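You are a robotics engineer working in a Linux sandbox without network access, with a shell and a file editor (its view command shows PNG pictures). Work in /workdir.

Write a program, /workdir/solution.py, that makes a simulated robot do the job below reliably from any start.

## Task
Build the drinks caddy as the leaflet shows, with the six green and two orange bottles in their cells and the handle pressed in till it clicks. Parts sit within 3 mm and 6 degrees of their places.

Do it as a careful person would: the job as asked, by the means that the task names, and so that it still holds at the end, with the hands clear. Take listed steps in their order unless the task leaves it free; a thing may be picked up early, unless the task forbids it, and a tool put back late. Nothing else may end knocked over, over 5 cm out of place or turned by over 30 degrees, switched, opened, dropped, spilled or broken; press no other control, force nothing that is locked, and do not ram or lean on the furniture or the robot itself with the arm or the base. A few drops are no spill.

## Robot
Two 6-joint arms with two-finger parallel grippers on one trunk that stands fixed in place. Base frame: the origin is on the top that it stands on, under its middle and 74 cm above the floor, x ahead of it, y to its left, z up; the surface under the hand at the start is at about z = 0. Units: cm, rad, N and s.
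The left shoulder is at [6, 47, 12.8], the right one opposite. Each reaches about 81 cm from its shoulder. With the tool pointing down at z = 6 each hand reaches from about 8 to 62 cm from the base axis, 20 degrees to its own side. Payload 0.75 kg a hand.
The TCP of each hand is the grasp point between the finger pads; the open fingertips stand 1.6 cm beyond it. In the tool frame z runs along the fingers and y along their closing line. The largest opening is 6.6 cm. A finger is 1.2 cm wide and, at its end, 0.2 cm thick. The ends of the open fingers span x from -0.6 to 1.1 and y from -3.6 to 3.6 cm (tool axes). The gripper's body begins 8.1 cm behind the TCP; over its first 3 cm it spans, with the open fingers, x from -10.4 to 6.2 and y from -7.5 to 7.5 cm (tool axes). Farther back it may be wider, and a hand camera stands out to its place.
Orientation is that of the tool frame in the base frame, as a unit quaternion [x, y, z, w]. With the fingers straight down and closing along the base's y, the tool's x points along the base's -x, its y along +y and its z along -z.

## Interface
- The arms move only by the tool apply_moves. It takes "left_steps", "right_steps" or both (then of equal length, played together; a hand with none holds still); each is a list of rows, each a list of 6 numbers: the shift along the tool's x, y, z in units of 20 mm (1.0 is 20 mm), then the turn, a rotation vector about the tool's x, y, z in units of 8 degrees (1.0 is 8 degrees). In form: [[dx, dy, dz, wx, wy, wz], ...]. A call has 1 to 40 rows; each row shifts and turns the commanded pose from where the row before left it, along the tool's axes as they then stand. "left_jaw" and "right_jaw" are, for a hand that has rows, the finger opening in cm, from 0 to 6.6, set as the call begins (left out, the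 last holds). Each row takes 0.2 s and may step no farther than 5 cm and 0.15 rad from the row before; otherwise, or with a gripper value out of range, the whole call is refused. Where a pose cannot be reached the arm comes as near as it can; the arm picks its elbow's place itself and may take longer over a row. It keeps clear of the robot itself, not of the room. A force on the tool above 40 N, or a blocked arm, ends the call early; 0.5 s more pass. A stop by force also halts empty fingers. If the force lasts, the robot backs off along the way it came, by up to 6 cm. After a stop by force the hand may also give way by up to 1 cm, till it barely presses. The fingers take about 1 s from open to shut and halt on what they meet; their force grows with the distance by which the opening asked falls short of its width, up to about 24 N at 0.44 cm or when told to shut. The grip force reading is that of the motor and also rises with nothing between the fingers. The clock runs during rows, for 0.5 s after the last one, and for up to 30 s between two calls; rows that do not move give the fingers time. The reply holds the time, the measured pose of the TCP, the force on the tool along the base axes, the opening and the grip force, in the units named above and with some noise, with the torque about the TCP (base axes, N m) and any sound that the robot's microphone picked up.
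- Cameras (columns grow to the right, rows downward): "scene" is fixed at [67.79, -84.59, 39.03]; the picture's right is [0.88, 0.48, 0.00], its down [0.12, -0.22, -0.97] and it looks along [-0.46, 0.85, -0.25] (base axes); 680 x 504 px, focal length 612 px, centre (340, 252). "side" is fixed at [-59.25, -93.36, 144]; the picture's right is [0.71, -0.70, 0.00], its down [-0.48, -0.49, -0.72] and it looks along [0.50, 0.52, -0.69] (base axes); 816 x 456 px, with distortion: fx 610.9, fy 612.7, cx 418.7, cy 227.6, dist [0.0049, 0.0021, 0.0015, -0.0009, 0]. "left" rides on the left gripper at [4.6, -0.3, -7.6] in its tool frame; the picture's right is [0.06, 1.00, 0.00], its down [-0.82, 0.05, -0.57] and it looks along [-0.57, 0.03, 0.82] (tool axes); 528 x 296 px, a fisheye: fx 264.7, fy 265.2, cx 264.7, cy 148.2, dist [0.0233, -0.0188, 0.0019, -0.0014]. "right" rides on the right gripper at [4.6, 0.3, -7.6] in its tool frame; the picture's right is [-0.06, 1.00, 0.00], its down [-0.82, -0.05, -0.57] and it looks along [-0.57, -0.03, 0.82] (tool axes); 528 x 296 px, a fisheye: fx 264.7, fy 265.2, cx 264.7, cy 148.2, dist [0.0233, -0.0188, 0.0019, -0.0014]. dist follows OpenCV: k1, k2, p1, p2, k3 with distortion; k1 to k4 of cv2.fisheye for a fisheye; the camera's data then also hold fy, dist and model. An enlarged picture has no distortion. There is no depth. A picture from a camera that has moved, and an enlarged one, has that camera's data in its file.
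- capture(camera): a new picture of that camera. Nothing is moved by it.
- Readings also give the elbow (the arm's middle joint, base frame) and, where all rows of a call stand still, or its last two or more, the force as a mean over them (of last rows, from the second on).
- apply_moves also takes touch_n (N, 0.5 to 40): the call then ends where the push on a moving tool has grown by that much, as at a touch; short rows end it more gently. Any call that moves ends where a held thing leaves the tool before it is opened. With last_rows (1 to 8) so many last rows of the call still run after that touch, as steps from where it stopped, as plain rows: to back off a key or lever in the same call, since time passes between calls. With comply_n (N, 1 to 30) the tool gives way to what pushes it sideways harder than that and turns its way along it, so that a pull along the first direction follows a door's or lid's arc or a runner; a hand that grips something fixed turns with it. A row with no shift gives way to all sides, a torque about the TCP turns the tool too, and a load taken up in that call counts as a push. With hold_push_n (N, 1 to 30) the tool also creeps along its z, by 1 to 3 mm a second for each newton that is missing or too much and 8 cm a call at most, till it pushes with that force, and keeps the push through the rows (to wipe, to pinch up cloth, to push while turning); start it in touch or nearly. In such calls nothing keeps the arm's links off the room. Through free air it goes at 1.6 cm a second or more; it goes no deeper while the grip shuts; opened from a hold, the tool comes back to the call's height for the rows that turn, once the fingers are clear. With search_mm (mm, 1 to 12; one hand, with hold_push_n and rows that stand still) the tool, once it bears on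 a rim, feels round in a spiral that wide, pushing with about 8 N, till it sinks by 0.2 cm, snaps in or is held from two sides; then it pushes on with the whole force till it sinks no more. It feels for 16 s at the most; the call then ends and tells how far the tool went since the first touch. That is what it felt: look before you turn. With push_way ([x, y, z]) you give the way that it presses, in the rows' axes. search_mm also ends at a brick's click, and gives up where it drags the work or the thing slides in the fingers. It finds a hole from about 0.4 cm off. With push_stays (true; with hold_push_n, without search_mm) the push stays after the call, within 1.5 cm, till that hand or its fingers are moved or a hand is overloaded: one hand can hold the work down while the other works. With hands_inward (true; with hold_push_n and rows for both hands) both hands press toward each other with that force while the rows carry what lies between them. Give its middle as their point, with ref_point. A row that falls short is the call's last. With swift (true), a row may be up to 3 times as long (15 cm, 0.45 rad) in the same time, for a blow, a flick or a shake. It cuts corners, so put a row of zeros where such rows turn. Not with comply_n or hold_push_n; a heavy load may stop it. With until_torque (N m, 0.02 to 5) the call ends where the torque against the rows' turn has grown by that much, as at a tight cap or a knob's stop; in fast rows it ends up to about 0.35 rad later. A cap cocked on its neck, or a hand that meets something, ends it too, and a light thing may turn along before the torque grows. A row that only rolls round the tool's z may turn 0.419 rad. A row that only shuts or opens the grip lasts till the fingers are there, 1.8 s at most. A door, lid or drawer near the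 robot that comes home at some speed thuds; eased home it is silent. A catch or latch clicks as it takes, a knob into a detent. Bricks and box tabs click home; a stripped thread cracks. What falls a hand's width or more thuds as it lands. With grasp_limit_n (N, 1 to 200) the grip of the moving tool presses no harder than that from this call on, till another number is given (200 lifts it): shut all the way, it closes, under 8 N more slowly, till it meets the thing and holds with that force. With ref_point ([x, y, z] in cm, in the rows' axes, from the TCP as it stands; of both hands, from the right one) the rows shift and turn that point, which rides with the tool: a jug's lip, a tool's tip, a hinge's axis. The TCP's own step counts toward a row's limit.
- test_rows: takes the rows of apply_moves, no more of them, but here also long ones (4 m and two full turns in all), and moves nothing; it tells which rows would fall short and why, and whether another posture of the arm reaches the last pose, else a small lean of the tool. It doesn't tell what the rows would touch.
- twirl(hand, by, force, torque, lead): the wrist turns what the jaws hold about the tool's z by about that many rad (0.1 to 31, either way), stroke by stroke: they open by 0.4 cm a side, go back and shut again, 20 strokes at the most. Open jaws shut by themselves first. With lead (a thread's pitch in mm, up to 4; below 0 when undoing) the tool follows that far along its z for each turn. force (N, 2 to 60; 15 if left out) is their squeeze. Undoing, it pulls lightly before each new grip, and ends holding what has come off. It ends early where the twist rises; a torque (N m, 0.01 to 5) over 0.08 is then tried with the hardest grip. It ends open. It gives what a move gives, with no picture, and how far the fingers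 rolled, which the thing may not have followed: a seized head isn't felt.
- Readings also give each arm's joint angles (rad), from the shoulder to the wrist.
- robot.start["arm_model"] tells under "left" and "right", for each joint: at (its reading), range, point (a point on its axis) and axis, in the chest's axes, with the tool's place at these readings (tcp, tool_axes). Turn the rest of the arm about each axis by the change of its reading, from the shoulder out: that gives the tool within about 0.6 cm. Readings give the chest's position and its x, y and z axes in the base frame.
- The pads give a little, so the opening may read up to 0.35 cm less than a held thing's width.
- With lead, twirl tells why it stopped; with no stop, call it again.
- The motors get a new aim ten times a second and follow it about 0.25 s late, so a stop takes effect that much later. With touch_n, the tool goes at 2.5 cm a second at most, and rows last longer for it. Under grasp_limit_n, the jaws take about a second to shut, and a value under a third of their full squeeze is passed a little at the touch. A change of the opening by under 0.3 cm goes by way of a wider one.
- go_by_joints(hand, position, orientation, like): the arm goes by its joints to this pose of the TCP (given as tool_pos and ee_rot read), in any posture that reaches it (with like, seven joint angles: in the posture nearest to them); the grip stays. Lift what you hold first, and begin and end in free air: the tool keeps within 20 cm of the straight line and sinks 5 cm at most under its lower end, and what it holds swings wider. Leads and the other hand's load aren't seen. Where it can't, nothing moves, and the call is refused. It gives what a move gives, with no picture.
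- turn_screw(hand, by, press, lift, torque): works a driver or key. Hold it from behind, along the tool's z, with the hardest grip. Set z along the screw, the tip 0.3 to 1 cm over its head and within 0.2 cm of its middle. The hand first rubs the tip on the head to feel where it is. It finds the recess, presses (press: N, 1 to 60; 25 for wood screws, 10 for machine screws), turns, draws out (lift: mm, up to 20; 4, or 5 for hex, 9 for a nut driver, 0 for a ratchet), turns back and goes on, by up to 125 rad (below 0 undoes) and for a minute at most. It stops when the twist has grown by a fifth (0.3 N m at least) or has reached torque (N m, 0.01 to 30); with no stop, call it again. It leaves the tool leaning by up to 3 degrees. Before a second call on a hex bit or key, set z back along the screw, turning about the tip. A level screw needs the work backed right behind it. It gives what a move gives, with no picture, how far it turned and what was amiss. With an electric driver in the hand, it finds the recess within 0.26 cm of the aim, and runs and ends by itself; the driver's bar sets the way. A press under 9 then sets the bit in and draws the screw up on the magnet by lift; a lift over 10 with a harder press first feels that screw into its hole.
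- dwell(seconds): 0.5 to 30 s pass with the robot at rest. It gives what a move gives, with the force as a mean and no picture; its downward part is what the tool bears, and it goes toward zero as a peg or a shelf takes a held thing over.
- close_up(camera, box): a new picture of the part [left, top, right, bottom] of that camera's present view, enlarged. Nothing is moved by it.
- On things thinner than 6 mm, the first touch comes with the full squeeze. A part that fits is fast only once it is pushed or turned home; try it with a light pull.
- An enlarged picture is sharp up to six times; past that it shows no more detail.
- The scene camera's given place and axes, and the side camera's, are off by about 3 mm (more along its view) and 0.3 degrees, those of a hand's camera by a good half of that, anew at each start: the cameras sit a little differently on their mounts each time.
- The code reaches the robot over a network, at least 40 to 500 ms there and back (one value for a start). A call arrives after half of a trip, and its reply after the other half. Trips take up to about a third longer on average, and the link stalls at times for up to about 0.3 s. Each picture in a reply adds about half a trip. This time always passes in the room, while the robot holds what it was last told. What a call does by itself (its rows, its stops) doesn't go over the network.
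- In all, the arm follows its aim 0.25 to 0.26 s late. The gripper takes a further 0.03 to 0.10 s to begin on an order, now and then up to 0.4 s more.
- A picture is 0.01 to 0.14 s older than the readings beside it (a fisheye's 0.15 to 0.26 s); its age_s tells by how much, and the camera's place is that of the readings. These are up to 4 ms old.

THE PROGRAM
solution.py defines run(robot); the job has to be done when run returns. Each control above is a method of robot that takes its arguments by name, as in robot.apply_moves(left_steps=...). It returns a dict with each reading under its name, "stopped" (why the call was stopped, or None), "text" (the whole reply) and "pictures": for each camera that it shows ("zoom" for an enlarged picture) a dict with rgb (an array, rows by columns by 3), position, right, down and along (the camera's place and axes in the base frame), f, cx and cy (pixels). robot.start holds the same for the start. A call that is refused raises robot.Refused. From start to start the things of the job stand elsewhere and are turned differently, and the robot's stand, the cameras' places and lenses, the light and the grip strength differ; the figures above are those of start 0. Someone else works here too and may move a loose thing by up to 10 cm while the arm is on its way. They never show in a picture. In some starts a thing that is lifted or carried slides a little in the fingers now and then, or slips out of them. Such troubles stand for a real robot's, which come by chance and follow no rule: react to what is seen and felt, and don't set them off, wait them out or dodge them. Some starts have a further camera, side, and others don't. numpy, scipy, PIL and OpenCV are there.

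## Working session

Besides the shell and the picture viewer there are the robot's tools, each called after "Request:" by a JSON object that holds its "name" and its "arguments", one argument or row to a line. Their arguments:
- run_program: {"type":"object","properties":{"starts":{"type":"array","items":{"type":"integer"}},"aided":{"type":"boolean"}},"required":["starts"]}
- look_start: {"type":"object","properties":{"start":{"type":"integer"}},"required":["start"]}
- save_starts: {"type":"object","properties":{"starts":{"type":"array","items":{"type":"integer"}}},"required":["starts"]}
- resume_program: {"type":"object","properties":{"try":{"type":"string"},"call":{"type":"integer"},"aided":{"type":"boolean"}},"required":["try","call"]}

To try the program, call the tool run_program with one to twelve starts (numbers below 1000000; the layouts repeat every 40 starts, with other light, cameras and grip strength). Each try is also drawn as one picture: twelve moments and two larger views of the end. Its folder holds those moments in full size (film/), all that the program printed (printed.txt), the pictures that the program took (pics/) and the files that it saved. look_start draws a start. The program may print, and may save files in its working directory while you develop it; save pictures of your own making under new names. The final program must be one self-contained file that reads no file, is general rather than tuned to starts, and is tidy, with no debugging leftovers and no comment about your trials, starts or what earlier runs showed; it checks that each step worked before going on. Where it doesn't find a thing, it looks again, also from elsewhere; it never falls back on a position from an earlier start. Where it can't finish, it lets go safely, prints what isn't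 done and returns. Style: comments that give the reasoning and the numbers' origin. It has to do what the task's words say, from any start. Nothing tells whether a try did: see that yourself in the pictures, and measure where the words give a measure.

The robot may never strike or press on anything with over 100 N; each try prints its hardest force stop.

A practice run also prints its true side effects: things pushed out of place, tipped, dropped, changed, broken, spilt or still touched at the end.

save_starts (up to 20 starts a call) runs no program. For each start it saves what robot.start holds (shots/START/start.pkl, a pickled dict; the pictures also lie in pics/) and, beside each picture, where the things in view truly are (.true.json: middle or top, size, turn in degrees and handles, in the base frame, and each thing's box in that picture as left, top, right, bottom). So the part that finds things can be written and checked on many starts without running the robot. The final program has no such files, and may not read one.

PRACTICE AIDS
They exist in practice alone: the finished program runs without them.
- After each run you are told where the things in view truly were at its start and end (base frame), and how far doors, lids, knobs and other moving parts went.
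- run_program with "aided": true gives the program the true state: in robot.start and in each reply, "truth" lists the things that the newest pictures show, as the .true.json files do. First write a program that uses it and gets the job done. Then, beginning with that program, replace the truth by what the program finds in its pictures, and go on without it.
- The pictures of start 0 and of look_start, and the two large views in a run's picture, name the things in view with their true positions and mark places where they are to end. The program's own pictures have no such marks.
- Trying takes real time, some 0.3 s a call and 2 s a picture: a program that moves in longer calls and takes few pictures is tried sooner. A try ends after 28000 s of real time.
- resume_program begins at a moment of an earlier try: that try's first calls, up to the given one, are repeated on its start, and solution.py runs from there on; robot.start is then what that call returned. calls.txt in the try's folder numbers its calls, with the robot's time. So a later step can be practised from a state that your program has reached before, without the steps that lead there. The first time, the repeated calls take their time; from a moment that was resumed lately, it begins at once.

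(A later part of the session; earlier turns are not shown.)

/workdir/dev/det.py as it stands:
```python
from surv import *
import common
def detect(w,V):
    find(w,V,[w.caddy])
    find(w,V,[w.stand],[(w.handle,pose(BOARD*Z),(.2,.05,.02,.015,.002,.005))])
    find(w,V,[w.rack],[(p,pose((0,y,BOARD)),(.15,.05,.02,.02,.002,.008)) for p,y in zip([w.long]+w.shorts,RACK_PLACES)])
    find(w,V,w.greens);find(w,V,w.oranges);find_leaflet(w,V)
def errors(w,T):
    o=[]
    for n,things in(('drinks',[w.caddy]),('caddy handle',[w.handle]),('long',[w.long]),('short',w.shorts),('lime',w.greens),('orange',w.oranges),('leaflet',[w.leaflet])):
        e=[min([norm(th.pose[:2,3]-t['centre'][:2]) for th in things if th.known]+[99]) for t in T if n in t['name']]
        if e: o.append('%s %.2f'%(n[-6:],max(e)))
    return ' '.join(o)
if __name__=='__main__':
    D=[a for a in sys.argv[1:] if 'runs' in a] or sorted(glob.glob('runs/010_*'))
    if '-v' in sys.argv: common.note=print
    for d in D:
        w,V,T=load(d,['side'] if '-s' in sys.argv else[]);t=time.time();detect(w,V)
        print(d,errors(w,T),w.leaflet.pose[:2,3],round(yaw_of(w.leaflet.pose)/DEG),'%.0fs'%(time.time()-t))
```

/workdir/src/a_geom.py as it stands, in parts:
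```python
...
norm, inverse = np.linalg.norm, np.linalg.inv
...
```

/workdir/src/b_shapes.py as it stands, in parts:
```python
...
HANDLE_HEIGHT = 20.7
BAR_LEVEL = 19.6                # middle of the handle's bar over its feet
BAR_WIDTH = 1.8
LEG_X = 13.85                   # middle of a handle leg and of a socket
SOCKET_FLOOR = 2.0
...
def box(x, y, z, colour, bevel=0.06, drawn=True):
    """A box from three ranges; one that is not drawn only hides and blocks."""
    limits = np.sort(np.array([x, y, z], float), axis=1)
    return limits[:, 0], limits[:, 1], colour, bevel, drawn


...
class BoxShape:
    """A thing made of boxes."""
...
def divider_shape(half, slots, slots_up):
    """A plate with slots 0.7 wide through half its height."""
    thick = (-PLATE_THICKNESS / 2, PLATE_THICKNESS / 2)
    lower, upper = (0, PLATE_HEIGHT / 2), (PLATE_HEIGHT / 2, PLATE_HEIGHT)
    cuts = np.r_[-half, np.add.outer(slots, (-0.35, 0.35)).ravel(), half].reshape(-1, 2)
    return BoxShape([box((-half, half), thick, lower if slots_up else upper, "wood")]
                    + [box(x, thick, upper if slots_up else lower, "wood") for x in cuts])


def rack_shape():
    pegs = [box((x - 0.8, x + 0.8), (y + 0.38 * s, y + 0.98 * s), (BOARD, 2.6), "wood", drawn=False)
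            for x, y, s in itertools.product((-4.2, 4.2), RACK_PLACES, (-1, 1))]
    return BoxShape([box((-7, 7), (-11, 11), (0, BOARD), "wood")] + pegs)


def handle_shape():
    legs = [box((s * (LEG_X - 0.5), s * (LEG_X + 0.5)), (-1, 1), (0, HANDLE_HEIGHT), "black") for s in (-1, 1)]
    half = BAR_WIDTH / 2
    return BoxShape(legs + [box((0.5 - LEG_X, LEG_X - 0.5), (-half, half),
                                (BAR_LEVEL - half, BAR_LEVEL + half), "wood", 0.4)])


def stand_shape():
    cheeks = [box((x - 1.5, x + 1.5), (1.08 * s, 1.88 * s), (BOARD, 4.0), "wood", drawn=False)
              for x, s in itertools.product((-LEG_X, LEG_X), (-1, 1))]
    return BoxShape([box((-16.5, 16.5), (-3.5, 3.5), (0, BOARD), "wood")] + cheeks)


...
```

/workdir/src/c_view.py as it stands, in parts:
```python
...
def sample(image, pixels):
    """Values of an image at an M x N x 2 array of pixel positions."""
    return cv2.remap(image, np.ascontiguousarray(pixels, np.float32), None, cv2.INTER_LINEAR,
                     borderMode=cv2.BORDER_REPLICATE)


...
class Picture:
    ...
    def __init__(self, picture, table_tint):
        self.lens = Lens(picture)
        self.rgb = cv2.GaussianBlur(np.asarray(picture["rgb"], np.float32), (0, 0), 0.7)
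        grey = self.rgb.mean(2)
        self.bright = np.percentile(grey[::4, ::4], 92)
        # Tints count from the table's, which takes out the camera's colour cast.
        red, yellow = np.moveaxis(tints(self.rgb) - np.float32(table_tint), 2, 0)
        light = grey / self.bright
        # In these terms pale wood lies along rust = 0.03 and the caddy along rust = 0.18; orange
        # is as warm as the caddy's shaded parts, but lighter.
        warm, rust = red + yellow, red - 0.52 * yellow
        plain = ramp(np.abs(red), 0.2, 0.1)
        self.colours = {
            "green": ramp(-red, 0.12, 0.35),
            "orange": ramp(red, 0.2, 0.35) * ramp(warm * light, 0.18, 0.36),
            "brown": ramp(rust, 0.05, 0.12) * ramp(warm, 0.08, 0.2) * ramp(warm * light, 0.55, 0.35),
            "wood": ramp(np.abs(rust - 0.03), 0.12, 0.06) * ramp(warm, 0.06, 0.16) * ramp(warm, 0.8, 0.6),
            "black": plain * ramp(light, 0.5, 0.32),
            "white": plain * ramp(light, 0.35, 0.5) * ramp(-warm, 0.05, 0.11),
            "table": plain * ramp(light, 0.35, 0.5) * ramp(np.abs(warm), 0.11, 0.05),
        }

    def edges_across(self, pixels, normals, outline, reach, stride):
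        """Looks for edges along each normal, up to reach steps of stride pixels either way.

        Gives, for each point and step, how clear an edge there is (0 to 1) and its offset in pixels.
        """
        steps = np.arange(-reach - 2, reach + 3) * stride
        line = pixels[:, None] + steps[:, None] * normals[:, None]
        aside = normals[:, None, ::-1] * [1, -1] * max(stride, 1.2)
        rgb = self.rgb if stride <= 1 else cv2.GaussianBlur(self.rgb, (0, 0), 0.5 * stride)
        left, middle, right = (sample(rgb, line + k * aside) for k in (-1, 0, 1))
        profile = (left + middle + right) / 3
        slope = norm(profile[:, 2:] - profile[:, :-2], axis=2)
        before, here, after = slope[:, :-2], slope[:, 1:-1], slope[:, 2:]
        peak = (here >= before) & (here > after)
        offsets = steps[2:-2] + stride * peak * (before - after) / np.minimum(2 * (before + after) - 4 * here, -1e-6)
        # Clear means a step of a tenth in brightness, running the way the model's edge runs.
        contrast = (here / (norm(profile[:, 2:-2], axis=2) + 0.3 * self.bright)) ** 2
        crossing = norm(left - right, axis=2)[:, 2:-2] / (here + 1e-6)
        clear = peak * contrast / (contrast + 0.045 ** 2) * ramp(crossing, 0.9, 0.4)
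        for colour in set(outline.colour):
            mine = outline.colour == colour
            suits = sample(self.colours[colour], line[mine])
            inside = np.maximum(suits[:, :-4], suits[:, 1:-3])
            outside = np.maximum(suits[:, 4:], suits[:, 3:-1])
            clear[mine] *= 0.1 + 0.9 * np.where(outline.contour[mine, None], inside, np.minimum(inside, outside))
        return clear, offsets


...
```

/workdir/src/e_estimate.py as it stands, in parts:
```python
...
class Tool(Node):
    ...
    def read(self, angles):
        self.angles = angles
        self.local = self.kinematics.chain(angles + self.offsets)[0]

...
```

View /workdir/view/a.png

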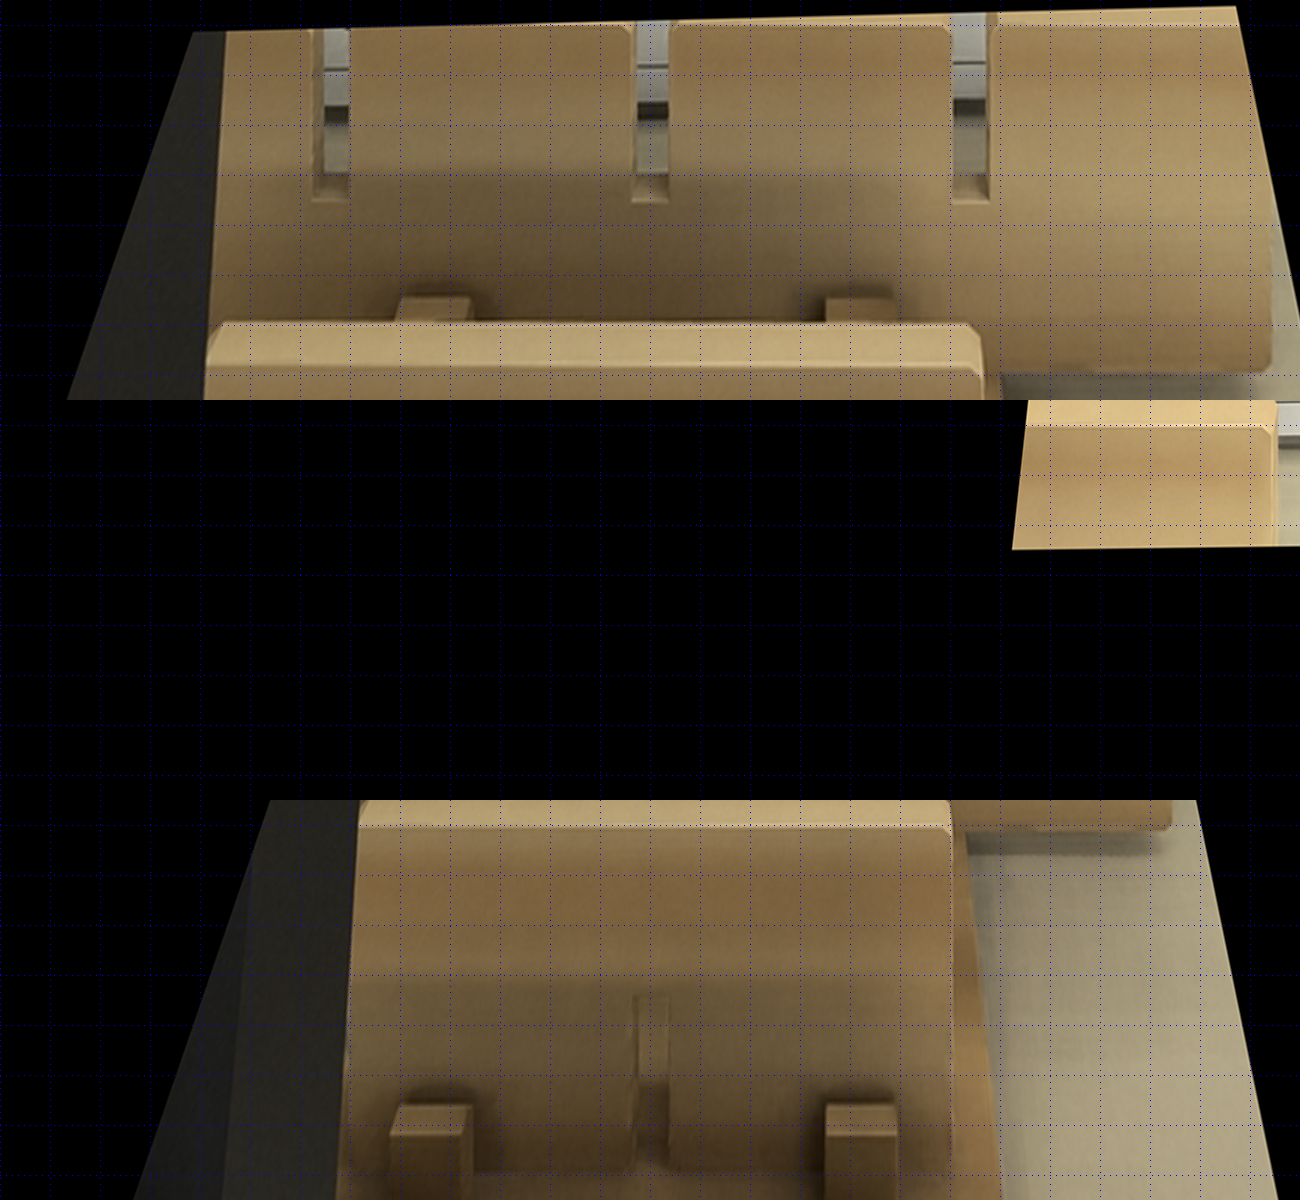

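```bash
cd /workdir && cp src/c_view.py /tmp/c_view_old.py && python3 - <<'E'
s=open('/workdir/src/c_view.py').read()
s=s.replace('''        self.rgb = cv2.GaussianBlur(np.asarray(picture["rgb"], np.float32), (0, 0), 0.7)
''','''        # Blur mixes amounts of light, which go about with the square of a pixel's value;
        # only in those terms does an edge stay where it is.
        self.light = cv2.GaussianBlur(np.asarray(picture["rgb"], np.float32) ** 2, (0, 0), 0.7)
        self.rgb = np.sqrt(self.light)
''')
old=s[s.index("        rgb = self.rgb if stride"):s.index("        clear = peak * contrast")]
new='''        light = self.light if stride <= 1 else cv2.GaussianBlur(self.light, (0, 0), 0.5 * stride)
        left, middle, right = (sample(light, line + k * aside) for k in (-1, 0, 1))
        profile = (left + middle + right) / 3
        slope = norm(profile[:, 2:] - profile[:, :-2], axis=2)
        before, here, after = slope[:, :-2], slope[:, 1:-1], slope[:, 2:]
        peak = (here >= before) & (here > after)
        offsets = steps[2:-2] + stride * peak * (before - after) / np.minimum(2 * (before + after) - 4 * here, -1e-6)
        # Clear means a step of a tenth in brightness, running the way the model's edge runs.
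        level = np.sqrt(norm(profile[:, 2:-2], axis=2)) + 1
        contrast = (here / (2 * level * (level + 0.23 * self.bright))) ** 2
        crossing = norm(left - right, axis=2)[:, 2:-2] / (here + 1e-6)
'''
open('/workdir/src/c_view.py','w').write(s.replace(old,new))
s=open('/workdir/src/b_shapes.py').read()
s=s.replace("BAR_LEVEL = 19.6 ","BAR_LEVEL = 19.45").replace("BAR_WIDTH = 1.8\n","")
old=s[s.index("    half = BAR_WIDTH / 2"):s.index("def stand_shape")]
s=s.replace(old,'''    bar = box((0.5 - LEG_X, LEG_X - 0.5), (-1, 1), (BAR_LEVEL - 0.85, BAR_LEVEL + 0.85), "wood", 0.4)
    return BoxShape(legs + [bar])


''').replace("(-0.35, 0.35)).ravel()","(-0.365, 0.365)).ravel()").replace("slots 0.7 wide","slots 0.73 wide").replace("(x - 0.8, x + 0.8)","(x - 0.7, x + 0.7)")
open('/workdir/src/b_shapes.py','w').write(s)
E
python3 dev/dims2.py
```

```text
runs/010_start42 [0.08 0.13] [0.18 0.2 ] [0.1  0.22] [0.17 0.13] [0.13 0.18] [array([-0.06,  0.1 ,  0.19]), array([ 0.1 ,  0.42, -0.01])]
runs/010_start44 [0.3  0.02] [ 0.28 -0.05] [ 0.49 -0.04] [ 0.47 -0.01] [0.1  0.12] [array([-0.37,  0.05, -0.37]), array([0.59, 0.34, 0.12])]
runs/010_start46 [0.14 0.28] [0.2  0.25] [0.16 0.3 ] [0.23 0.35] [0.09 0.21] [array([ 0.07,  0.42, -0.46]), array([-0.31,  0.18,  0.13])]
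runs/010_start52 [ 0.01 -0.2 ] [-0.08 -0.3 ] [ 0.02 -0.29] [ 0.01 -0.22] [-0.15 -0.21] [array([-0.38, -0.06, -0.29]), array([ 0.39, -0.03, -0.24])]
runs/010_start54 [-0.13  0.02] [-0.12 -0.01] [-0.03  0.04] [-0.01  0.09] [-0.16 -0.01] [array([-0.09, -0.21, -0.16]), array([-0.1 ,  0.2 ,  0.36])]
caddy
x12.5br->12.564(0.013); x13.3bl->13.404(0.014); x13.3br->13.322(0.012); x14.68bl->14.735(0.013); y1.33bl->1.356(0.003); y6.1br->6.129(0.005); y6.9br->6.900(0.000); z0.0br->-0.000(0.000); z2.2bl->2.194(0.012); z6.2br->6.237(0.011); z6.6bl->6.671(0.012) | dark bias px 0.21 23
divider holder
x7.0wo->7.044(0.048); y11.0wo->11.000(0.000); z0.0wo->0.000(0.000); z0.8wo->0.514(0.028) | dark bias px -1.09 14
handle holder
x16.5wo->16.500(0.000); y3.5wo->3.471(0.017); z0.0wo->0.000(0.000); z0.8wo->0.602(0.024) | dark bias px -1.21 16
handle
x13.35bl->13.400(0.009); x14.35bl->14.350(0.000); y1.0bl->1.011(0.005); y1.0wo->0.944(0.005); z0.0bl->-0.353(0.061); z18.6wo->18.601(0.016); z20.3wo->20.341(0.013); z20.7bl->20.700(0.000) | dark bias px 0.08 19
long divider
x0.36wo->0.350(0.008); x0.37wo->0.373(0.008); x6.04wo->6.063(0.007); x6.77wo->6.786(0.007); x12.45wo->12.450(0.000); y0.3wo->0.312(0.003); z0.0wo->0.075(0.038); z3.5wo->3.539(0.019); z7.0wo->7.000(0.000) | dark bias px 0.36 13
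short divider
x0.36wo->0.392(0.006); x0.37wo->0.360(0.007); x6.05wo->6.050(0.000); y0.3wo->0.317(0.002); z0.0wo->0.214(0.021); z3.5wo->3.665(0.016); z7.0wo->7.000(0.000) | dark bias px -0.14 40
```

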